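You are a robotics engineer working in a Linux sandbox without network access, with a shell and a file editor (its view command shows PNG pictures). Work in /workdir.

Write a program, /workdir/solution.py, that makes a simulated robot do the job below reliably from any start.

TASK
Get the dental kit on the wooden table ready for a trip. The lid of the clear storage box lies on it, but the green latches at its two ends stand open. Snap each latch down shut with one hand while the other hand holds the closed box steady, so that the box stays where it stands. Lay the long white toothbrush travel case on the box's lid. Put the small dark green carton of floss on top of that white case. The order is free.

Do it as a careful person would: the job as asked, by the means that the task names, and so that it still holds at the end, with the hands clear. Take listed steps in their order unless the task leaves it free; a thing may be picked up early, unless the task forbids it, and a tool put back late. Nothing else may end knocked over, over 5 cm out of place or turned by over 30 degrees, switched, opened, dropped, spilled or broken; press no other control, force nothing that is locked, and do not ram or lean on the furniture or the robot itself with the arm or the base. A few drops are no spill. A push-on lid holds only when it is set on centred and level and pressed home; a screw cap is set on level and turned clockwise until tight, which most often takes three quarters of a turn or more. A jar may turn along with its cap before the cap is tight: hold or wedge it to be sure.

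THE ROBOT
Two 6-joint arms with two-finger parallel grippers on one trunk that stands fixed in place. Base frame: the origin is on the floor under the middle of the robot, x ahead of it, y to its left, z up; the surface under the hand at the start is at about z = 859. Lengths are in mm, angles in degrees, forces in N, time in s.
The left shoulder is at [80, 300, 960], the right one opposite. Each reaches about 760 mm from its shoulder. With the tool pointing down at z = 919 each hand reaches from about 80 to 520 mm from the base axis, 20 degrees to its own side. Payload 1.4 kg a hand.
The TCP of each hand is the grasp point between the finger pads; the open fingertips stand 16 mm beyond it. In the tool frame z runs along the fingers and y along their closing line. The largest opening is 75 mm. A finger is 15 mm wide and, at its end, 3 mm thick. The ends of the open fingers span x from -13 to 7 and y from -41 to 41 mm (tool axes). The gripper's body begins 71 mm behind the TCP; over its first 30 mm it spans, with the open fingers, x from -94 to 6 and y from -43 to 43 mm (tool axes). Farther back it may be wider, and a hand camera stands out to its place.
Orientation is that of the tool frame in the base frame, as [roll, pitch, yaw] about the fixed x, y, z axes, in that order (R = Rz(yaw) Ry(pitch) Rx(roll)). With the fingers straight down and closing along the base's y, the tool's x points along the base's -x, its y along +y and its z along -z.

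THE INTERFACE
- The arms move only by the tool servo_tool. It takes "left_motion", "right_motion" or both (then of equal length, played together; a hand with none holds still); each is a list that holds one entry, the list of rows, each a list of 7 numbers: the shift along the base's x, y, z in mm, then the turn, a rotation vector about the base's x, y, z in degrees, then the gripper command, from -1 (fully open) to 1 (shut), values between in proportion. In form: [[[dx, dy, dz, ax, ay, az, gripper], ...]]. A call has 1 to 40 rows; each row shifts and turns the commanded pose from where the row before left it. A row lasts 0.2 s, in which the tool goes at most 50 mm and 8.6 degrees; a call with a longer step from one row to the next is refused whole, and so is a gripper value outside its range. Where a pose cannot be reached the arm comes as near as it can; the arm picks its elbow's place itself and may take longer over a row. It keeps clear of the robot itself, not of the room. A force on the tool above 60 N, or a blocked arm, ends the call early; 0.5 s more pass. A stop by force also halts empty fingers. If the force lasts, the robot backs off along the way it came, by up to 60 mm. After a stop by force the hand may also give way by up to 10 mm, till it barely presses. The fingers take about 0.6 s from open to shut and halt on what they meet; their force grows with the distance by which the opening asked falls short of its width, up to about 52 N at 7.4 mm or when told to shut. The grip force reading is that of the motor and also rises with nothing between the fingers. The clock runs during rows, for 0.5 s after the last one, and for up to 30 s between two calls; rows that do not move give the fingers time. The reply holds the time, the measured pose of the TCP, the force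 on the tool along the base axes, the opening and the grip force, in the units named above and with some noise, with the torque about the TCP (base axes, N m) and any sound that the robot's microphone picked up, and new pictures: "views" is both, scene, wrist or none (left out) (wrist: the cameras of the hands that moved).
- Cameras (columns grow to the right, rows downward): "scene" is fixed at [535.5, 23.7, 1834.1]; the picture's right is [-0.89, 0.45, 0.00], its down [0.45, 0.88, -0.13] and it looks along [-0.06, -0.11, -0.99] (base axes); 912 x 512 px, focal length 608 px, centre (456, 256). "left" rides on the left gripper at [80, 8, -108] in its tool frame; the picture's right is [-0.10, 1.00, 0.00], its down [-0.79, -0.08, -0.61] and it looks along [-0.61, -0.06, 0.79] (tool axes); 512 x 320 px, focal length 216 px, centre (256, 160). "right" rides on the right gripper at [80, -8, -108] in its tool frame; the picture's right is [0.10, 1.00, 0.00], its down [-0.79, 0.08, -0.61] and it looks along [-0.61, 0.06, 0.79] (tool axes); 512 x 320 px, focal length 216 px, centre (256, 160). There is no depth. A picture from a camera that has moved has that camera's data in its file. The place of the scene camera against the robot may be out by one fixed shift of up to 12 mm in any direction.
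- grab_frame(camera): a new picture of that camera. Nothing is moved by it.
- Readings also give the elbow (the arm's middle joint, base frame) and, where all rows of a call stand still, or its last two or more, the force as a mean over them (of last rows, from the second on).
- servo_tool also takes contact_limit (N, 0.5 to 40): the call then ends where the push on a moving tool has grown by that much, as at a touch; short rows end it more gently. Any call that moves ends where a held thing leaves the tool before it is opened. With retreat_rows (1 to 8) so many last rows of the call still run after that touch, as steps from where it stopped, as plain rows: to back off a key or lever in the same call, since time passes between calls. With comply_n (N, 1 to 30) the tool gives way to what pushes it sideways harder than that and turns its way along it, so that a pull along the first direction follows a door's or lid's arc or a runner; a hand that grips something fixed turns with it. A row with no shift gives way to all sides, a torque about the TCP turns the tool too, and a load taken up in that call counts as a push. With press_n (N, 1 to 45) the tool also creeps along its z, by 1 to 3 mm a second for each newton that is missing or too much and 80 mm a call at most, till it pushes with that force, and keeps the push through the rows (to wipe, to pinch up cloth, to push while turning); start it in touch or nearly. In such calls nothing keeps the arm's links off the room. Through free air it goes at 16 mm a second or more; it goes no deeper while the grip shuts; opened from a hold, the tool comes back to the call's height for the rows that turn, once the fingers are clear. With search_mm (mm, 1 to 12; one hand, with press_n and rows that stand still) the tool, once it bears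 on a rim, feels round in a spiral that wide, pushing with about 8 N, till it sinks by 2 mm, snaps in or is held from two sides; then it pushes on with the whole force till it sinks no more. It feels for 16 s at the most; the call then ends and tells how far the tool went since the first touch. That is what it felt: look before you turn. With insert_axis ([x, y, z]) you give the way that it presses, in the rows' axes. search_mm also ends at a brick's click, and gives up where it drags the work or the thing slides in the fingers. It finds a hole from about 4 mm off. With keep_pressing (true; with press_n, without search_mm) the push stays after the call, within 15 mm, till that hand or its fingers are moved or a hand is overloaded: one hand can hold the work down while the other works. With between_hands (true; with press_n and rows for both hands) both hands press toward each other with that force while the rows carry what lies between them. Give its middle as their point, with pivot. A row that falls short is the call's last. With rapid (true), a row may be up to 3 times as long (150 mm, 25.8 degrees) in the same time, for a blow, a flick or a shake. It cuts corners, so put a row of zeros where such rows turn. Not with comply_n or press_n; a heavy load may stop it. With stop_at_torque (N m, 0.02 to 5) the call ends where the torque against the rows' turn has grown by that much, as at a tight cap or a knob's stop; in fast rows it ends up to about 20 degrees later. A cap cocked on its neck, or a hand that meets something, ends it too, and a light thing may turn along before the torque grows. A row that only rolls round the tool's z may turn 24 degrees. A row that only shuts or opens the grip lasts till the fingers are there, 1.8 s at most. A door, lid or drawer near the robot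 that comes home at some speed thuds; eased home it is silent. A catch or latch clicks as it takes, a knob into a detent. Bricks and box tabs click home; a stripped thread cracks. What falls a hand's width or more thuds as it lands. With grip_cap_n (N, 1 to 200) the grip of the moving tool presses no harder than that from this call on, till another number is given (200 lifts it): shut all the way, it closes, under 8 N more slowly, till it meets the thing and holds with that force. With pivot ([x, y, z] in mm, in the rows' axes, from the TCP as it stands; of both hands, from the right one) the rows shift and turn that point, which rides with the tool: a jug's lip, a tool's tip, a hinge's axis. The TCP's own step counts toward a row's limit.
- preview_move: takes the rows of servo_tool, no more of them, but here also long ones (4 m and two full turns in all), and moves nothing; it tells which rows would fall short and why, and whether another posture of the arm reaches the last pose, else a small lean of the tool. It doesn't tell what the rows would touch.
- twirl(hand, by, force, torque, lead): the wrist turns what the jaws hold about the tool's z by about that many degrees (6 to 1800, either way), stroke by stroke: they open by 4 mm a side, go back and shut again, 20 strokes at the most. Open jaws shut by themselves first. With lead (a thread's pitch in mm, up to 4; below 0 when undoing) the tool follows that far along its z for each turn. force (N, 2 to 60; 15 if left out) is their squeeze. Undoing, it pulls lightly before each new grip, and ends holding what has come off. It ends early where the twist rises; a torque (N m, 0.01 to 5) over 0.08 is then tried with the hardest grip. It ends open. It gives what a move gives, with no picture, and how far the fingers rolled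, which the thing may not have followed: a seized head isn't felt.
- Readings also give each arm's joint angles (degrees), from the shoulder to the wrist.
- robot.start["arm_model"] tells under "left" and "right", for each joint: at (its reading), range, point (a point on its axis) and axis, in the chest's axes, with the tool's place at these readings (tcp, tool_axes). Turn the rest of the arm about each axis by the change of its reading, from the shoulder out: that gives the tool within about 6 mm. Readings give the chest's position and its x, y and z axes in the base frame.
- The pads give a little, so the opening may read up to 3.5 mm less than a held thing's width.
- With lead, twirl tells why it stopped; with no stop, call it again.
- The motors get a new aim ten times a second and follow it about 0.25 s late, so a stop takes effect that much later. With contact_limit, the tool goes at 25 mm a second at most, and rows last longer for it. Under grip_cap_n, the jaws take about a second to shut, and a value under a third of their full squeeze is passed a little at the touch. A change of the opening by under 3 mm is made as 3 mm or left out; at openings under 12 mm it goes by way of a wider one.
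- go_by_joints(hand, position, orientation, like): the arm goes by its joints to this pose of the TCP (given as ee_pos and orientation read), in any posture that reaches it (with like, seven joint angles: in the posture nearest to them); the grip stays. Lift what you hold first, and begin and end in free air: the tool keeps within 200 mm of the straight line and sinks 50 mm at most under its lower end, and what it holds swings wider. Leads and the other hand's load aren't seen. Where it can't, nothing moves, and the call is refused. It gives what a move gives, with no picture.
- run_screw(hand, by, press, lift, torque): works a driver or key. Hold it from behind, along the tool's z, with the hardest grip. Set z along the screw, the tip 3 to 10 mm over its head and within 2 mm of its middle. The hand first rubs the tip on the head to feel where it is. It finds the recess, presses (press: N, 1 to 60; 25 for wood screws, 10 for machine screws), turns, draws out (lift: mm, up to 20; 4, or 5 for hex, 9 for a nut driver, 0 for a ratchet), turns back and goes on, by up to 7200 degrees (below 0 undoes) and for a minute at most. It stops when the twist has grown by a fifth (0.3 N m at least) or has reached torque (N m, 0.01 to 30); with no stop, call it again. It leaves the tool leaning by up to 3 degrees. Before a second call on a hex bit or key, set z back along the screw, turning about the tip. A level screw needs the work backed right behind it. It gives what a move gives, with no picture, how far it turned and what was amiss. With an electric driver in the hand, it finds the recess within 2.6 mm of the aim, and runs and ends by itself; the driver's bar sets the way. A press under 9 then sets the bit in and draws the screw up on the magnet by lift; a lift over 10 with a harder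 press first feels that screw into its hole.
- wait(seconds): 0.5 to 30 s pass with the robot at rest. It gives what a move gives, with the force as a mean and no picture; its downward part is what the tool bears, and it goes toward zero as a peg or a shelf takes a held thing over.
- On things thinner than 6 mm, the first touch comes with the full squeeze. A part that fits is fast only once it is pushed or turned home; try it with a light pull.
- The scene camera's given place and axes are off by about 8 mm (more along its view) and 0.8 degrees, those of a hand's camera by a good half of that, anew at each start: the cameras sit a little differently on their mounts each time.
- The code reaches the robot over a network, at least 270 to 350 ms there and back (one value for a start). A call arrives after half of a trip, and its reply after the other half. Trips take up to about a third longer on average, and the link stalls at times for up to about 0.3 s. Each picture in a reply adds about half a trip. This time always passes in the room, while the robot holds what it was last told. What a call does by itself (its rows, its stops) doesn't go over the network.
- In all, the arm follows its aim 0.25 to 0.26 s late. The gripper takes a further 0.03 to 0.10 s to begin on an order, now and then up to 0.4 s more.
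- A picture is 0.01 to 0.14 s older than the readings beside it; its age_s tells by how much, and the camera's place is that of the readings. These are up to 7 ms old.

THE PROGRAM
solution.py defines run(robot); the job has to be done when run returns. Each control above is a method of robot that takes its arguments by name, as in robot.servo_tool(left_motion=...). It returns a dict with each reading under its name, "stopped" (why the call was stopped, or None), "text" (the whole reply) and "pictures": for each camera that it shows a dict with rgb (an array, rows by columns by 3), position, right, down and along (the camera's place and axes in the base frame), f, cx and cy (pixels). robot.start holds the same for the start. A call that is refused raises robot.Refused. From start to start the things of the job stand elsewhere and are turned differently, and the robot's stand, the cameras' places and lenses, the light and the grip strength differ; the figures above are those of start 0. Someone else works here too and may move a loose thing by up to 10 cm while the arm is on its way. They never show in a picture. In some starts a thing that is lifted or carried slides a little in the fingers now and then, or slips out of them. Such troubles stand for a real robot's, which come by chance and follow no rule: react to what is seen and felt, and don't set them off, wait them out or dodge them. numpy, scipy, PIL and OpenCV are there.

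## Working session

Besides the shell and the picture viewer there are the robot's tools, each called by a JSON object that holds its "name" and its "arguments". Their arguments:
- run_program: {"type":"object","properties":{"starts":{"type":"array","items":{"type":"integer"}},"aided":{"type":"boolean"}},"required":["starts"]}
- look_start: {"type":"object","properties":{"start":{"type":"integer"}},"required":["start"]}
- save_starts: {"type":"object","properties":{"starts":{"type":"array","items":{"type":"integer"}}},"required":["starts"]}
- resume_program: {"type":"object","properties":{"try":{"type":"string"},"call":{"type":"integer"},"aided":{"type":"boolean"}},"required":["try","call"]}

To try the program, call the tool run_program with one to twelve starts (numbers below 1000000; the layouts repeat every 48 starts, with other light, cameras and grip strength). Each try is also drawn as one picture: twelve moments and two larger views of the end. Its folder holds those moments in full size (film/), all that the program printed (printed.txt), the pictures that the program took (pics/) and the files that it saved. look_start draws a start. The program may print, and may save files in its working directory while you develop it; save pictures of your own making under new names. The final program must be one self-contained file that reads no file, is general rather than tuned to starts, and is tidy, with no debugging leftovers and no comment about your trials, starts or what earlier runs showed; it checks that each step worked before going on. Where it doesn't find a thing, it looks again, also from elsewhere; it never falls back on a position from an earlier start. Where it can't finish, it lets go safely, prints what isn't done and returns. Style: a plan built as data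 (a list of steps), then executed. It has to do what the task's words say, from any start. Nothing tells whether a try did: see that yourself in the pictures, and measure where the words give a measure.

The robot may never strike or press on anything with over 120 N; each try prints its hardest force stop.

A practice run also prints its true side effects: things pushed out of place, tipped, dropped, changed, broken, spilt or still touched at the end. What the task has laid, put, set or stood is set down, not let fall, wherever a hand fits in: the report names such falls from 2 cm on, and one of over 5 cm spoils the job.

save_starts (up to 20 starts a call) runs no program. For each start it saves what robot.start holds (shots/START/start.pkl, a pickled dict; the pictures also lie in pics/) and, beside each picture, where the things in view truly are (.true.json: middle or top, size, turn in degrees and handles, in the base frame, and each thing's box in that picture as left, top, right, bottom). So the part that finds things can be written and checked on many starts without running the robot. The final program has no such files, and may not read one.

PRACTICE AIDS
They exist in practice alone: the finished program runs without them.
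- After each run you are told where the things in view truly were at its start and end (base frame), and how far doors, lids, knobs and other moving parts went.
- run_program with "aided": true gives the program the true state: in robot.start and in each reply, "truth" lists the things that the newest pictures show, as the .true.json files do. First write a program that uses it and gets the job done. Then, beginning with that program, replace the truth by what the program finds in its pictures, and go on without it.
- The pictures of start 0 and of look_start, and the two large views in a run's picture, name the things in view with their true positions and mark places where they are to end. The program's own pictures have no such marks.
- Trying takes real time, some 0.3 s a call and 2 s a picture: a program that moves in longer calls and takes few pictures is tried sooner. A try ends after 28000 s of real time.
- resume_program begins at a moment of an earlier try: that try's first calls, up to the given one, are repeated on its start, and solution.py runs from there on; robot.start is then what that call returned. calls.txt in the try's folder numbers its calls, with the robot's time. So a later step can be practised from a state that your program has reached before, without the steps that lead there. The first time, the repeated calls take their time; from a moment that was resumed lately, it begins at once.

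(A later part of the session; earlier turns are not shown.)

{"name": "run_program", "arguments": {"starts": [2040,2041,2042,2043,2044,2045,2046,2047,2048,2049,2050,2051]}}

```text
start 2040: the program ran to its end; ended at 300 s after 118 calls; force stops 0; side effects: none; picture: runs/101_start2040/film.png
truly, at the start (base frame, mm): clear storage box middle [515.0, -81.0, 890.0], turned 178.0 degrees; clear box front latch middle [526.0, 60.0, 937.0], turned to 90.0 degrees (shut 0.0, open 90.0); clear box back latch middle [515.0, -223.0, 937.0], turned to 90.0 degrees (shut 0.0, open 90.0); toothbrush travel case middle [579.0, -279.0, 872.0], turned 106.0 degrees; clear box lid middle [515.0, -81.0, 931.0], turned 178.0 degrees; mint floss pack middle [473.0, 134.0, 865.0], turned -150.0 degrees; throat lozenges pack middle [538.0, 152.0, 875.0], turned -174.0 degrees; floss picks box middle [514.0, -121.0, 874.0], turned 178.0 degrees; toothbrush middle [545.0, -94.0, 898.0], turned 178.0 degrees; cotton scarf middle [612.0, 471.0, 856.0], its own corners [[334.0, 699.0, 856.0], [389.0, 206.0, 858.0], [887.0, 248.0, 856.0], [832.0, 741.0, 856.0]], 100% lying open; whitening strips box middle [503.0, -10.0, 874.0], turned 178.0 degrees; guest towel middle [715.0, -573.0, 856.0], its own corners [[444.0, -442.0, 856.0], [466.0, -732.0, 859.0], [967.0, -697.0, 856.0], [945.0, -406.0, 857.0]], 100% lying open; battery tester button middle [819.0, -274.0, 875.0], slid to -0.0 (shut 0.0, open 2.0); battery tester middle [835.0, -260.0, 866.0], turned -92.0 degrees; rechargeable battery middle [795.0, -111.0, 866.0], turned -80.0 degrees
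truly, at the end (base frame, mm): clear storage box middle [516.0, -81.0, 890.0], turned 177.0 degrees; clear box front latch middle [527.0, 52.0, 919.0], turned to -0.0 degrees (shut 0.0, open 90.0); clear box back latch middle [515.0, -214.0, 919.0], turned to -0.0 degrees (shut 0.0, open 90.0); toothbrush travel case middle [513.0, -70.0, 953.0], turned 173.0 degrees; clear box lid middle [516.0, -81.0, 931.0], turned 177.0 degrees; mint floss pack middle [508.0, -73.0, 979.0], turned -99.0 degrees; cotton scarf middle [612.0, 471.0, 856.0], its own corners [[334.0, 699.0, 856.0], [389.0, 206.0, 858.0], [887.0, 248.0, 856.0], [832.0, 741.0, 856.0]], 100% lying open; throat lozenges pack middle [538.0, 152.0, 875.0], turned -174.0 degrees; floss picks box middle [514.0, -121.0, 874.0], turned 177.0 degrees; toothbrush middle [545.0, -94.0, 898.0], turned 177.0 degrees
truly, parts that move: clear box front latch turns from 0 (shut) to 90 (open) degrees: 90 at the start, -0 to 90 on the way, -0 at the end; clear box back latch turns from 0 (shut) to 90 (open) degrees: 90 at the start, -0 to 90 on the way, -0 at the end; battery tester button slides from 0 (shut) to 2 (open) mm: -0 at the start, -0 to -0 on the way, -0 at the end

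start 2041: the program ran to its end; ended at 386 s after 159 calls; force stops 0; side effects: none; picture: runs/101_start2041/film.png
truly, at the start (base frame, mm): clear storage box middle [596.0, -39.0, 890.0], turned -176.0 degrees; clear box front latch middle [592.0, 102.0, 937.0], turned to 90.0 degrees (shut 0.0, open 90.0); clear box back latch middle [611.0, -180.0, 937.0], turned to 90.0 degrees (shut 0.0, open 90.0); toothbrush travel case middle [551.0, -255.0, 872.0], turned -79.0 degrees; clear box lid middle [596.0, -39.0, 931.0], turned -176.0 degrees; mint floss pack middle [480.0, 143.0, 865.0], turned 75.0 degrees; throat lozenges pack middle [563.0, 172.0, 875.0], turned -179.0 degrees; guest towel middle [626.0, -483.0, 856.0], its own corners [[365.0, -333.0, 856.0], [367.0, -625.0, 859.0], [869.0, -625.0, 856.0], [867.0, -334.0, 857.0]], 100% lying open; floss picks box middle [599.0, -79.0, 874.0], turned -176.0 degrees; whitening strips box middle [577.0, 30.0, 874.0], turned -176.0 degrees; cotton scarf middle [597.0, 566.0, 856.0], its own corners [[336.0, 813.0, 856.0], [356.0, 316.0, 858.0], [855.0, 323.0, 856.0], [835.0, 819.0, 856.0]], 100% lying open; toothbrush middle [627.0, -49.0, 898.0], turned -176.0 degrees; battery tester button middle [751.0, -193.0, 875.0], slid to -0.0 (shut 0.0, open 2.0); rechargeable battery middle [734.0, 126.0, 866.0], turned -93.0 degrees; battery tester middle [768.0, -180.0, 866.0], turned -97.0 degrees; rechargeable battery middle [735.0, 95.0, 866.0], turned -89.0 degrees
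truly, at the end (base frame, mm): clear storage box middle [597.0, -40.0, 890.0], turned -176.0 degrees; clear box front latch middle [593.0, 93.0, 919.0], turned to -0.0 degrees (shut 0.0, open 90.0); clear box back latch middle [611.0, -172.0, 919.0], turned to -0.0 degrees (shut 0.0, open 90.0); toothbrush travel case middle [577.0, -31.0, 953.0], turned -20.0 degrees; clear box lid middle [597.0, -40.0, 931.0], turned -176.0 degrees; mint floss pack middle [579.0, -31.0, 979.0], turned 50.0 degrees; guest towel middle [626.0, -483.0, 856.0], its own corners [[365.0, -333.0, 856.0], [367.0, -625.0, 859.0], [869.0, -625.0, 856.0], [867.0, -334.0, 857.0]], 100% lying open; cotton scarf middle [597.0, 566.0, 856.0], its own corners [[336.0, 813.0, 856.0], [356.0, 316.0, 858.0], [855.0, 323.0, 856.0], [835.0, 819.0, 856.0]], 100% lying open; throat lozenges pack middle [563.0, 172.0, 875.0], turned -179.0 degrees
truly, parts that move: clear box front latch turns from 0 (shut) to 90 (open) degrees: 90 at the start, -0 to 90 on the way, -0 at the end; clear box back latch turns from 0 (shut) to 90 (open) degrees: 90 at the start, -0 to 90 on the way, -0 at the end; battery tester button slides from 0 (shut) to 2 (open) mm: -0 at the start, -0 to -0 on the way, -0 at the end

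start 2042: the program ran to its end; ended at 322 s after 124 calls; force stops 0; side effects: none; picture: runs/101_start2042/film.png
truly, at the start (base frame, mm): clear storage box middle [546.0, 24.0, 892.0], turned 97.0 degrees; clear box front latch middle [687.0, 36.0, 939.0], turned to 90.0 degrees (shut 0.0, open 90.0); clear box back latch middle [406.0, 2.0, 939.0], turned to 90.0 degrees (shut 0.0, open 90.0); toothbrush travel case middle [459.0, -179.0, 873.0], turned 129.0 degrees; clear box lid middle [546.0, 24.0, 933.0], turned 97.0 degrees; mint floss pack middle [627.0, 249.0, 867.0], turned -115.0 degrees; throat lozenges pack middle [631.0, 168.0, 879.0], turned 176.0 degrees; floss picks box middle [506.0, 19.0, 876.0], turned 97.0 degrees; whitening strips box middle [613.0, 47.0, 876.0], turned 97.0 degrees; toothbrush middle [537.0, -7.0, 900.0], turned 97.0 degrees; guest towel middle [627.0, -493.0, 858.0], its own corners [[383.0, -318.0, 858.0], [355.0, -608.0, 860.0], [855.0, -659.0, 858.0], [882.0, -369.0, 859.0]], 100% lying open; cotton scarf middle [704.0, 553.0, 858.0], its own corners [[469.0, 825.0, 858.0], [439.0, 330.0, 859.0], [937.0, 286.0, 858.0], [967.0, 781.0, 858.0]], 100% lying open; rechargeable battery middle [796.0, 102.0, 868.0], turned -98.0 degrees
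truly, at the end (base frame, mm): clear storage box middle [543.0, 27.0, 892.0], turned 97.0 degrees; clear box front latch middle [675.0, 39.0, 920.0], turned to -0.0 degrees (shut 0.0, open 90.0); clear box back latch middle [412.0, 5.0, 920.0], turned to -0.0 degrees (shut 0.0, open 90.0); toothbrush travel case middle [540.0, 23.0, 955.0], turned 98.0 degrees; clear box lid middle [543.0, 27.0, 933.0], turned 97.0 degrees; mint floss pack middle [535.0, 24.0, 981.0], turned -152.0 degrees; guest towel middle [627.0, -493.0, 858.0], its own corners [[383.0, -318.0, 858.0], [355.0, -608.0, 860.0], [855.0, -659.0, 858.0], [882.0, -369.0, 859.0]], 100% lying open
truly, parts that move: clear box front latch turns from 0 (shut) to 90 (open) degrees: 90 at the start, -0 to 90 on the way, -0 at the end; clear box back latch turns from 0 (shut) to 90 (open) degrees: 90 at the start, -0 to 90 on the way, -0 at the end; battery tester button slides from 0 (shut) to 2 (open) mm: -0 at the start, -0 to -0 on the way, -0 at the end

start 2043: the program ran to its end; ended at 330 s after 134 calls; force stops 0; side effects: none; picture: runs/101_start2043/film.png
truly, at the start (base frame, mm): clear storage box middle [489.0, -58.0, 885.0], turned 157.0 degrees; clear box front latch middle [548.0, 71.0, 932.0], turned to 90.0 degrees (shut 0.0, open 90.0); clear box back latch middle [438.0, -190.0, 932.0], turned to 90.0 degrees (shut 0.0, open 90.0); toothbrush travel case middle [527.0, -285.0, 867.0], turned 69.0 degrees; clear box lid middle [489.0, -58.0, 926.0], turned 157.0 degrees; mint floss pack middle [415.0, 193.0, 860.0], turned -168.0 degrees; throat lozenges pack middle [546.0, 184.0, 872.0], turned 177.0 degrees; floss picks box middle [473.0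, -94.0, 869.0], turned 157.0 degrees; toothbrush middle [512.0, -80.0, 893.0], turned 157.0 degrees; whitening strips box middle [502.0, 13.0, 869.0], turned 157.0 degrees; cotton scarf middle [674.0, 489.0, 851.0], its own corners [[432.0, 754.0, 851.0], [415.0, 258.0, 853.0], [914.0, 228.0, 851.0], [930.0, 724.0, 851.0]], 100% lying open; guest towel middle [625.0, -560.0, 851.0], its own corners [[376.0, -391.0, 851.0], [356.0, -681.0, 854.0], [857.0, -719.0, 851.0], [876.0, -428.0, 852.0]], 100% lying open; battery tester button middle [771.0, -279.0, 870.0], slid to -0.0 (shut 0.0, open 2.0); battery tester middle [789.0, -268.0, 861.0], turned -101.0 degrees; rechargeable battery middle [770.0, -114.0, 861.0], turned -89.0 degrees; rechargeable battery middle [772.0, -83.0, 861.0], turned -93.0 degrees
truly, at the end (base frame, mm): clear storage box middle [488.0, -59.0, 885.0], turned 157.0 degrees; clear box front latch middle [544.0, 62.0, 914.0], turned to -0.0 degrees (shut 0.0, open 90.0); clear box back latch middle [442.0, -183.0, 914.0], turned to -0.0 degrees (shut 0.0, open 90.0); toothbrush travel case middle [485.0, -55.0, 948.0], turned 153.0 degrees; clear box lid middle [488.0, -59.0, 926.0], turned 157.0 degrees; mint floss pack middle [486.0, -55.0, 975.0], turned 100.0 degrees; throat lozenges pack middle [546.0, 184.0, 872.0], turned 177.0 degrees; floss picks box middle [473.0, -95.0, 869.0], turned 157.0 degrees; toothbrush middle [511.0, -81.0, 893.0], turned 157.0 degrees; guest towel middle [625.0, -560.0, 851.0], its own corners [[376.0, -391.0, 851.0], [356.0, -681.0, 854.0], [857.0, -719.0, 851.0], [876.0, -428.0, 852.0]], 100% lying open
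truly, parts that move: clear box front latch turns from 0 (shut) to 90 (open) degrees: 90 at the start, -0 to 90 on the way, -0 at the end; clear box back latch turns from 0 (shut) to 90 (open) degrees: 90 at the start, -0 to 90 on the way, -0 at the end; battery tester button slides from 0 (shut) to 2 (open) mm: -0 at the start, -0 to -0 on the way, -0 at the end

start 2044: the program ran to its end; ended at 345 s after 138 calls; force stops 0; side effects: none; picture: runs/101_start2044/film.png
truly, at the start (base frame, mm): clear storage box middle [538.0, 1.0, 901.0], turned 141.0 degrees; clear box front latch middle [631.0, 109.0, 948.0], turned to 90.0 degrees (shut 0.0, open 90.0); clear box back latch middle [454.0, -112.0, 948.0], turned to 90.0 degrees (shut 0.0, open 90.0); toothbrush travel case middle [470.0, -253.0, 882.0], turned 77.0 degrees; clear box lid middle [538.0, 1.0, 941.0], turned 141.0 degrees; mint floss pack middle [467.0, 225.0, 875.0], turned -67.0 degrees; throat lozenges pack middle [539.0, 245.0, 887.0], turned 177.0 degrees; whitening strips box middle [570.0, 65.0, 885.0], turned 141.0 degrees; floss picks box middle [513.0, -30.0, 885.0], turned 141.0 degrees; guest towel middle [592.0, -498.0, 866.0], its own corners [[343.0, -328.0, 866.0], [323.0, -619.0, 869.0], [823.0, -658.0, 866.0], [844.0, -367.0, 867.0]], 100% lying open; cotton scarf middle [642.0, 550.0, 866.0], its own corners [[401.0, 816.0, 866.0], [383.0, 320.0, 868.0], [882.0, 289.0, 866.0], [899.0, 785.0, 867.0]], 100% lying open; toothbrush middle [554.0, -27.0, 908.0], turned 141.0 degrees; rechargeable battery middle [746.0, 102.0, 876.0], turned -97.0 degrees; rechargeable battery middle [744.0, 71.0, 876.0], turned -93.0 degrees; rechargeable battery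 middle [743.0, 40.0, 876.0], turned -89.0 degrees; battery dish middle [742.0, 24.0, 875.0], turned -93.0 degrees
truly, at the end (base frame, mm): clear storage box middle [539.0, 2.0, 901.0], turned 141.0 degrees; clear box front latch middle [626.0, 103.0, 929.0], turned to -0.0 degrees (shut 0.0, open 90.0); clear box back latch middle [460.0, -104.0, 929.0], turned to -0.0 degrees (shut 0.0, open 90.0); toothbrush travel case middle [535.0, 3.0, 963.0], turned 138.0 degrees; clear box lid middle [539.0, 2.0, 941.0], turned 141.0 degrees; mint floss pack middle [542.0, 4.0, 988.0], turned 6.0 degrees; throat lozenges pack middle [539.0, 245.0, 887.0], turned 177.0 degrees; guest towel middle [592.0, -498.0, 866.0], its own corners [[343.0, -328.0, 866.0], [323.0, -619.0, 869.0], [823.0, -658.0, 866.0], [844.0, -367.0, 867.0]], 100% lying open; cotton scarf middle [642.0, 550.0, 866.0], its own corners [[401.0, 816.0, 866.0], [383.0, 320.0, 868.0], [882.0, 289.0, 866.0], [899.0, 785.0, 867.0]], 100% lying open
truly, parts that move: clear box front latch turns from 0 (shut) to 90 (open) degrees: 90 at the start, -0 to 90 on the way, -0 at the end; clear box back latch turns from 0 (shut) to 90 (open) degrees: 90 at the start, -0 to 90 on the way, -0 at the end; battery tester button slides from 0 (shut) to 2 (open) mm: -0 at the start, -0 to -0 on the way, -0 at the end

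start 2045: the program ran to its end; ended at 316 s after 131 calls; force stops 0; side effects: none; picture: runs/101_start2045/film.png
truly, at the start (base frame, mm): clear storage box middle [499.0, 37.0, 887.0], turned 155.0 degrees; clear box front latch middle [563.0, 164.0, 934.0], turned to 90.0 degrees (shut 0.0, open 90.0); clear box back latch middle [444.0, -93.0, 934.0], turned to 90.0 degrees (shut 0.0, open 90.0); toothbrush travel case middle [518.0, -208.0, 868.0], turned 123.0 degrees; clear box lid middle [499.0, 37.0, 927.0], turned 155.0 degrees; mint floss pack middle [417.0, 272.0, 861.0], turned -154.0 degrees; throat lozenges pack middle [534.0, 227.0, 873.0], turned -174.0 degrees; whitening strips box middle [515.0, 107.0, 871.0], turned 155.0 degrees; guest towel middle [655.0, -433.0, 852.0], its own corners [[382.0, -306.0, 852.0], [409.0, -596.0, 855.0], [910.0, -553.0, 852.0], [882.0, -263.0, 853.0]], 100% lying open; floss picks box middle [482.0, 1.0, 871.0], turned 155.0 degrees; toothbrush middle [521.0, 14.0, 894.0], turned 155.0 degrees; cotton scarf middle [535.0, 610.0, 852.0], its own corners [[253.0, 833.0, 852.0], [317.0, 340.0, 854.0], [814.0, 391.0, 852.0], [750.0, 883.0, 853.0]], 100% lying open; battery tester button middle [755.0, -132.0, 872.0], slid to -0.0 (shut 0.0, open 2.0); battery tester middle [770.0, -118.0, 863.0], turned -92.0 degrees; rechargeable battery middle [710.0, 184.0, 862.0], turned -88.0 degrees; rechargeable battery middle [713.0, 153.0, 862.0], turned -84.0 degrees
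truly, at the end (base frame, mm): clear storage box middle [500.0, 39.0, 887.0], turned 155.0 degrees; clear box front latch middle [560.0, 157.0, 915.0], turned to -0.0 degrees (shut 0.0, open 90.0); clear box back latch middle [448.0, -84.0, 915.0], turned to -0.0 degrees (shut 0.0, open 90.0); toothbrush travel case middle [504.0, 39.0, 950.0], turned 152.0 degrees; clear box lid middle [500.0, 39.0, 927.0], turned 155.0 degrees; mint floss pack middle [501.0, 34.0, 976.0], turned 102.0 degrees; throat lozenges pack middle [534.0, 227.0, 873.0], turned -174.0 degrees; cotton scarf middle [535.0, 610.0, 852.0], its own corners [[253.0, 833.0, 852.0], [317.0, 340.0, 854.0], [814.0, 391.0, 852.0], [750.0, 883.0, 853.0]], 100% lying open; whitening strips box middle [515.0, 108.0, 871.0], turned 155.0 degrees; guest towel middle [655.0, -433.0, 852.0], its own corners [[382.0, -306.0, 852.0], [409.0, -596.0, 855.0], [910.0, -553.0, 852.0], [882.0, -263.0, 853.0]], 100% lying open
truly, parts that move: clear box front latch turns from 0 (shut) to 90 (open) degrees: 90 at the start, -0 to 90 on the way, -0 at the end; clear box back latch turns from 0 (shut) to 90 (open) degrees: 90 at the start, -0 to 90 on the way, -0 at the end; battery tester button slides from 0 (shut) to 2 (open) mm: -0 at the start, -0 to -0 on the way, -0 at the end

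start 2046: the program ran to its end; ended at 309 s after 129 calls; force stops 0; side effects: none; picture: runs/101_start2046/film.png
truly, at the start (base frame, mm): clear storage box middle [490.0, 71.0, 900.0], turned -129.0 degrees; clear box front latch middle [382.0, 163.0, 947.0], turned to 90.0 degrees (shut 0.0, open 90.0); clear box back latch middle [603.0, -13.0, 947.0], turned to 90.0 degrees (shut 0.0, open 90.0); toothbrush travel case middle [601.0, -187.0, 881.0], turned -117.0 degrees; clear box lid middle [490.0, 71.0, 940.0], turned -129.0 degrees; mint floss pack middle [507.0, 263.0, 874.0], turned 146.0 degrees; whitening strips box middle [426.0, 103.0, 884.0], turned -129.0 degrees; toothbrush middle [518.0, 87.0, 907.0], turned -129.0 degrees; guest towel middle [618.0, -470.0, 865.0], its own corners [[367.0, -303.0, 865.0], [350.0, -594.0, 868.0], [851.0, -628.0, 865.0], [868.0, -337.0, 866.0]], 100% lying open; floss picks box middle [521.0, 46.0, 884.0], turned -129.0 degrees; throat lozenges pack middle [698.0, 266.0, 886.0], turned 178.0 degrees; battery tester button middle [762.0, -189.0, 885.0], slid to -0.0 (shut 0.0, open 2.0); cotton scarf middle [659.0, 578.0, 865.0], its own corners [[415.0, 842.0, 865.0], [402.0, 346.0, 867.0], [901.0, 319.0, 865.0], [914.0, 815.0, 866.0]], 100% lying open; battery tester middle [779.0, -177.0, 876.0], turned -100.0 degrees; rechargeable battery middle [766.0, 131.0, 875.0], turned -96.0 degrees; rechargeable battery middle [765.0, 100.0, 875.0], turned -92.0 degrees
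truly, at the end (base frame, mm): clear storage box middle [491.0, 71.0, 900.0], turned -129.0 degrees; clear box front latch middle [390.0, 158.0, 928.0], turned to -0.0 degrees (shut 0.0, open 90.0); clear box back latch middle [598.0, -8.0, 928.0], turned to -0.0 degrees (shut 0.0, open 90.0); toothbrush travel case middle [488.0, 71.0, 963.0], turned -97.0 degrees; clear box lid middle [491.0, 71.0, 940.0], turned -129.0 degrees; mint floss pack middle [484.0, 70.0, 989.0], turned 166.0 degrees; whitening strips box middle [427.0, 103.0, 884.0], turned -129.0 degrees; guest towel middle [618.0, -470.0, 865.0], its own corners [[367.0, -303.0, 865.0], [350.0, -594.0, 868.0], [851.0, -628.0, 865.0], [868.0, -337.0, 866.0]], 100% lying open; toothbrush middle [519.0, 87.0, 907.0], turned -129.0 degrees
truly, parts that move: clear box front latch turns from 0 (shut) to 90 (open) degrees: 90 at the start, -0 to 90 on the way, -0 at the end; clear box back latch turns from 0 (shut) to 90 (open) degrees: 90 at the start, -0 to 90 on the way, -0 at the end; battery tester button slides from 0 (shut) to 2 (open) mm: -0 at the start, -0 to -0 on the way, -0 at the end

start 2047: the program ran to its end; ended at 288 s after 122 calls; force stops 0; side effects: none; picture: runs/101_start2047/film.png
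truly, at the start (base frame, mm): clear storage box middle [496.0, 56.0, 900.0], turned -150.0 degrees; clear box front latch middle [428.0, 180.0, 947.0], turned to 90.0 degrees (shut 0.0, open 90.0); clear box back latch middle [572.0, -64.0, 947.0], turned to 90.0 degrees (shut 0.0, open 90.0); toothbrush travel case middle [466.0, -208.0, 882.0], turned -104.0 degrees; clear box lid middle [496.0, 56.0, 941.0], turned -150.0 degrees; mint floss pack middle [426.0, 284.0, 874.0], turned 91.0 degrees; throat lozenges pack middle [480.0, 281.0, 884.0], turned -176.0 degrees; whitening strips box middle [447.0, 109.0, 884.0], turned -150.0 degrees; guest towel middle [636.0, -448.0, 865.0], its own corners [[369.0, -310.0, 866.0], [384.0, -601.0, 868.0], [885.0, -580.0, 866.0], [871.0, -288.0, 866.0]], 100% lying open; toothbrush middle [528.0, 61.0, 907.0], turned -150.0 degrees; floss picks box middle [516.0, 21.0, 884.0], turned -150.0 degrees; battery tester button middle [749.0, -153.0, 885.0], slid to -0.0 (shut 0.0, open 2.0); cotton scarf middle [561.0, 598.0, 865.0], its own corners [[290.0, 834.0, 866.0], [332.0, 339.0, 867.0], [830.0, 367.0, 866.0], [789.0, 862.0, 866.0]], 100% lying open; battery tester middle [765.0, -139.0, 876.0], turned -94.0 degrees; rechargeable battery middle [718.0, 165.0, 876.0], turned -90.0 degrees; rechargeable battery middle [720.0, 135.0, 876.0], turned -86.0 degrees
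truly, at the end (base frame, mm): clear storage box middle [496.0, 56.0, 900.0], turned -149.0 degrees; clear box front latch middle [432.0, 173.0, 928.0], turned to -0.0 degrees (shut 0.0, open 90.0); clear box back latch middle [568.0, -56.0, 928.0], turned to -0.0 degrees (shut 0.0, open 90.0); toothbrush travel case middle [491.0, 55.0, 963.0], turned 0.0 degrees; clear box lid middle [496.0, 56.0, 941.0], turned -149.0 degrees; mint floss pack middle [494.0, 59.0, 989.0], turned 85.0 degrees; throat lozenges pack middle [480.0, 281.0, 884.0], turned -176.0 degrees; whitening strips box middle [447.0, 108.0, 884.0], turned -149.0 degrees; cotton scarf middle [561.0, 598.0, 865.0], its own corners [[290.0, 834.0, 866.0], [332.0, 339.0, 867.0], [830.0, 367.0, 866.0], [789.0, 862.0, 866.0]], 100% lying open; guest towel middle [636.0, -448.0, 865.0], its own corners [[369.0, -310.0, 866.0], [384.0, -601.0, 868.0], [885.0, -580.0, 866.0], [871.0, -288.0, 866.0]], 100% lying open
truly, parts that move: clear box front latch turns from 0 (shut) to 90 (open) degrees: 90 at the start, 0 to 90 on the way, -0 at the end; clear box back latch turns from 0 (shut) to 90 (open) degrees: 90 at the start, -0 to 90 on the way, -0 at the end; battery tester button slides from 0 (shut) to 2 (open) mm: -0 at the start, -0 to -0 on the way, -0 at the end

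start 2048: the program ran to its end; ended at 307 s after 120 calls; force stops 0; side effects: none; picture: runs/101_start2048/film.png
truly, at the start (base frame, mm): clear storage box middle [553.0, 77.0, 900.0], turned 164.0 degrees; clear box front latch middle [597.0, 212.0, 947.0], turned to 90.0 degrees (shut 0.0, open 90.0); clear box back latch middle [518.0, -60.0, 947.0], turned to 90.0 degrees (shut 0.0, open 90.0); toothbrush travel case middle [573.0, -218.0, 881.0], turned -132.0 degrees; clear box lid middle [553.0, 77.0, 941.0], turned 164.0 degrees; mint floss pack middle [508.0, 306.0, 875.0], turned -16.0 degrees; whitening strips box middle [558.0, 148.0, 884.0], turned 164.0 degrees; guest towel middle [608.0, -476.0, 866.0], its own corners [[362.0, -302.0, 866.0], [337.0, -592.0, 868.0], [836.0, -641.0, 866.0], [862.0, -350.0, 867.0]], 100% lying open; floss picks box middle [542.0, 39.0, 884.0], turned 164.0 degrees; throat lozenges pack middle [700.0, 258.0, 887.0], turned 176.0 degrees; toothbrush middle [579.0, 57.0, 908.0], turned 164.0 degrees; battery tester button middle [760.0, -199.0, 885.0], slid to -0.0 (shut 0.0, open 2.0); cotton scarf middle [679.0, 571.0, 865.0], its own corners [[443.0, 842.0, 866.0], [415.0, 346.0, 867.0], [913.0, 305.0, 866.0], [941.0, 801.0, 866.0]], 100% lying open; battery tester middle [778.0, -188.0, 876.0], turned -102.0 degrees; rechargeable battery middle [774.0, 121.0, 876.0], turned -98.0 degrees; rechargeable battery middle [772.0, 90.0, 876.0], turned -94.0 degrees
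truly, at the end (base frame, mm): clear storage box middle [548.0, 69.0, 900.0], turned 165.0 degrees; clear box front latch middle [588.0, 196.0, 928.0], turned to -0.0 degrees (shut 0.0, open 90.0); clear box back latch middle [518.0, -60.0, 928.0], turned to -0.0 degrees (shut 0.0, open 90.0); toothbrush travel case middle [551.0, 61.0, 962.0], turned -29.0 degrees; clear box lid middle [548.0, 69.0, 941.0], turned 165.0 degrees; mint floss pack middle [554.0, 64.0, 988.0], turned 18.0 degrees; guest towel middle [608.0, -476.0, 866.0], its own corners [[362.0, -302.0, 866.0], [337.0, -592.0, 868.0], [836.0, -641.0, 866.0], [862.0, -350.0, 867.0]], 100% lying open; whitening strips box middle [552.0, 141.0, 884.0], turned 165.0 degrees
truly, parts that move: clear box front latch turns from 0 (shut) to 90 (open) degrees: 90 at the start, -0 to 90 on the way, -0 at the end; clear box back latch turns from 0 (shut) to 90 (open) degrees: 90 at the start, -0 to 90 on the way, -0 at the end; battery tester button slides from 0 (shut) to 2 (open) mm: -0 at the start, -0 to -0 on the way, -0 at the end

start 2049: the program ran to its end; ended at 330 s after 132 calls; force stops 0; side effects: none; picture: runs/101_start2049/film.png
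truly, at the start (base frame, mm): clear storage box middle [527.0, 61.0, 886.0], turned 125.0 degrees; clear box front latch middle [646.0, 138.0, 933.0], turned to 90.0 degrees (shut 0.0, open 90.0); clear box back latch middle [415.0, -25.0, 933.0], turned to 90.0 degrees (shut 0.0, open 90.0); toothbrush travel case middle [636.0, -190.0, 867.0], turned 57.0 degrees; clear box lid middle [527.0, 61.0, 927.0], turned 125.0 degrees; mint floss pack middle [424.0, 244.0, 861.0], turned -111.0 degrees; throat lozenges pack middle [596.0, 250.0, 870.0], turned 178.0 degrees; whitening strips box middle [576.0, 113.0, 870.0], turned 125.0 degrees; floss picks box middle [495.0, 38.0, 870.0], turned 125.0 degrees; toothbrush middle [535.0, 29.0, 894.0], turned 125.0 degrees; guest towel middle [650.0, -491.0, 852.0], its own corners [[397.0, -326.0, 852.0], [383.0, -617.0, 854.0], [884.0, -647.0, 852.0], [899.0, -355.0, 853.0]], 100% lying open; cotton scarf middle [680.0, 558.0, 852.0], its own corners [[434.0, 819.0, 852.0], [426.0, 323.0, 853.0], [925.0, 301.0, 852.0], [933.0, 797.0, 852.0]], 100% lying open; battery tester button middle [791.0, -208.0, 871.0], slid to -0.0 (shut 0.0, open 2.0); battery tester middle [808.0, -196.0, 862.0], turned -100.0 degrees; rechargeable battery middle [792.0, 112.0, 862.0], turned -96.0 degrees; rechargeable battery middle [791.0, 81.0, 862.0], turned -92.0 degrees
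truly, at the end (base frame, mm): clear storage box middle [526.0, 61.0, 886.0], turned 125.0 degrees; clear box front latch middle [638.0, 134.0, 914.0], turned to -0.0 degrees (shut 0.0, open 90.0); clear box back latch middle [421.0, -19.0, 914.0], turned to -0.0 degrees (shut 0.0, open 90.0); toothbrush travel case middle [520.0, 51.0, 949.0], turned 125.0 degrees; clear box lid middle [526.0, 61.0, 927.0], turned 125.0 degrees; mint floss pack middle [521.0, 51.0, 975.0], turned -150.0 degrees; throat lozenges pack middle [596.0, 250.0, 870.0], turned 178.0 degrees; guest towel middle [650.0, -491.0, 852.0], its own corners [[397.0, -326.0, 852.0], [383.0, -617.0, 854.0], [884.0, -647.0, 852.0], [899.0, -355.0, 853.0]], 100% lying open
truly, parts that move: clear box front latch turns from 0 (shut) to 90 (open) degrees: 90 at the start, -0 to 90 on the way, -0 at the end; clear box back latch turns from 0 (shut) to 90 (open) degrees: 90 at the start, -0 to 90 on the way, -0 at the end; battery tester button slides from 0 (shut) to 2 (open) mm: -0 at the start, -0 to -0 on the way, -0 at the end

start 2050: the program ran to its end; ended at 292 s after 120 calls; force stops 0; side effects: none; picture: runs/101_start2050/film.png
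truly, at the start (base frame, mm): clear storage box middle [554.0, 22.0, 892.0], turned -176.0 degrees; clear box front latch middle [547.0, 164.0, 939.0], turned to 90.0 degrees (shut 0.0, open 90.0); clear box back latch middle [570.0, -119.0, 939.0], turned to 90.0 degrees (shut 0.0, open 90.0); toothbrush travel case middle [576.0, -184.0, 873.0], turned -74.0 degrees; clear box lid middle [554.0, 22.0, 932.0], turned -176.0 degrees; mint floss pack middle [461.0, 262.0, 866.0], turned 70.0 degrees; throat lozenges pack middle [643.0, 281.0, 877.0], turned -173.0 degrees; whitening strips box middle [533.0, 91.0, 876.0], turned -176.0 degrees; floss picks box middle [557.0, -18.0, 876.0], turned -176.0 degrees; toothbrush middle [584.0, 13.0, 899.0], turned -176.0 degrees; guest towel middle [771.0, -389.0, 857.0], its own corners [[497.0, -265.0, 857.0], [526.0, -555.0, 860.0], [1026.0, -508.0, 857.0], [997.0, -218.0, 858.0]], 100% lying open; rechargeable battery middle [821.0, 228.0, 867.0], turned -87.0 degrees; cotton scarf middle [643.0, 652.0, 857.0], its own corners [[360.0, 873.0, 857.0], [427.0, 381.0, 859.0], [923.0, 435.0, 857.0], [856.0, 927.0, 858.0]], 100% lying open; rechargeable battery middle [825.0, 197.0, 867.0], turned -83.0 degrees
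truly, at the end (base frame, mm): clear storage box middle [554.0, 24.0, 892.0], turned -176.0 degrees; clear box front latch middle [549.0, 157.0, 920.0], turned to -0.0 degrees (shut 0.0, open 90.0); clear box back latch middle [569.0, -109.0, 920.0], turned to -0.0 degrees (shut 0.0, open 90.0); toothbrush travel case middle [549.0, 23.0, 955.0], turned -15.0 degrees; clear box lid middle [554.0, 24.0, 932.0], turned -176.0 degrees; mint floss pack middle [551.0, 22.0, 981.0], turned -64.0 degrees; throat lozenges pack middle [643.0, 281.0, 877.0], turned -173.0 degrees; whitening strips box middle [534.0, 92.0, 876.0], turned -176.0 degrees
truly, parts that move: clear box front latch turns from 0 (shut) to 90 (open) degrees: 90 at the start, -0 to 90 on the way, -0 at the end; clear box back latch turns from 0 (shut) to 90 (open) degrees: 90 at the start, -0 to 90 on the way, -0 at the end; battery tester button slides from 0 (shut) to 2 (open) mm: -0 at the start, -0 to -0 on the way, -0 at the end

start 2051: the program ran to its end; ended at 291 s after 120 calls; force stops 0; side effects: none; picture: runs/101_start2051/film.png
truly, at the start (base frame, mm): clear storage box middle [483.0, 90.0, 890.0], turned -99.0 degrees; clear box front latch middle [344.0, 118.0, 937.0], turned to 90.0 degrees (shut 0.0, open 90.0); clear box back latch middle [623.0, 72.0, 937.0], turned to 90.0 degrees (shut 0.0, open 90.0); toothbrush travel case middle [497.0, -179.0, 871.0], turned -157.0 degrees; clear box lid middle [483.0, 90.0, 931.0], turned -99.0 degrees; mint floss pack middle [384.0, 228.0, 865.0], turned 87.0 degrees; throat lozenges pack middle [476.0, 276.0, 875.0], turned -178.0 degrees; toothbrush middle [499.0, 118.0, 898.0], turned -99.0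 degrees; whitening strips box middle [411.0, 87.0, 874.0], turned -99.0 degrees; floss picks box middle [522.0, 83.0, 874.0], turned -99.0 degrees; guest towel middle [596.0, -459.0, 856.0], its own corners [[334.0, -311.0, 856.0], [338.0, -603.0, 859.0], [840.0, -600.0, 856.0], [836.0, -308.0, 857.0]], 100% lying open; cotton scarf middle [559.0, 589.0, 856.0], its own corners [[296.0, 834.0, 856.0], [320.0, 338.0, 858.0], [820.0, 349.0, 856.0], [796.0, 845.0, 856.0]], 100% lying open; rechargeable battery middle [700.0, 151.0, 866.0], turned -92.0 degrees; battery tester button middle [719.0, -168.0, 875.0], slid to -0.0 (shut 0.0, open 2.0); rechargeable battery middle [701.0, 120.0, 866.0], turned -88.0 degrees; battery tester middle [736.0, -155.0, 866.0], turned -96.0 degrees
truly, at the end (base frame, mm): clear storage box middle [483.0, 87.0, 890.0], turned -99.0 degrees; clear box front latch middle [352.0, 113.0, 919.0], turned to -0.0 degrees (shut 0.0, open 90.0); clear box back latch middle [615.0, 70.0, 919.0], turned to -0.0 degrees (shut 0.0, open 90.0); toothbrush travel case middle [476.0, 88.0, 953.0], turned -84.0 degrees; clear box lid middle [483.0, 87.0, 931.0], turned -99.0 degrees; mint floss pack middle [477.0, 88.0, 978.0], turned -174.0 degrees; throat lozenges pack middle [476.0, 276.0, 875.0], turned -178.0 degrees; guest towel middle [596.0, -459.0, 856.0], its own corners [[334.0, -311.0, 856.0], [338.0, -603.0, 859.0], [840.0, -600.0, 856.0], [836.0, -308.0, 857.0]], 100% lying open; whitening strips box middle [411.0, 84.0, 874.0], turned -99.0 degrees; cotton scarf middle [559.0, 589.0, 856.0], its own corners [[296.0, 834.0, 856.0], [320.0, 338.0, 858.0], [820.0, 349.0, 856.0], [796.0, 845.0, 856.0]], 100% lying open; toothbrush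 middle [499.0, 115.0, 898.0], turned -99.0 degrees; floss picks box middle [522.0, 81.0, 874.0], turned -99.0 degrees
truly, parts that move: clear box front latch turns from 0 (shut) to 90 (open) degrees: 90 at the start, -0 to 90 on the way, -0 at the end; clear box back latch turns from 0 (shut) to 90 (open) degrees: 90 at the start, -0 to 90 on the way, -0 at the end; battery tester button slides from 0 (shut) to 2 (open) mm: -0 at the start, -0 to -0 on the way, -0 at the end
```

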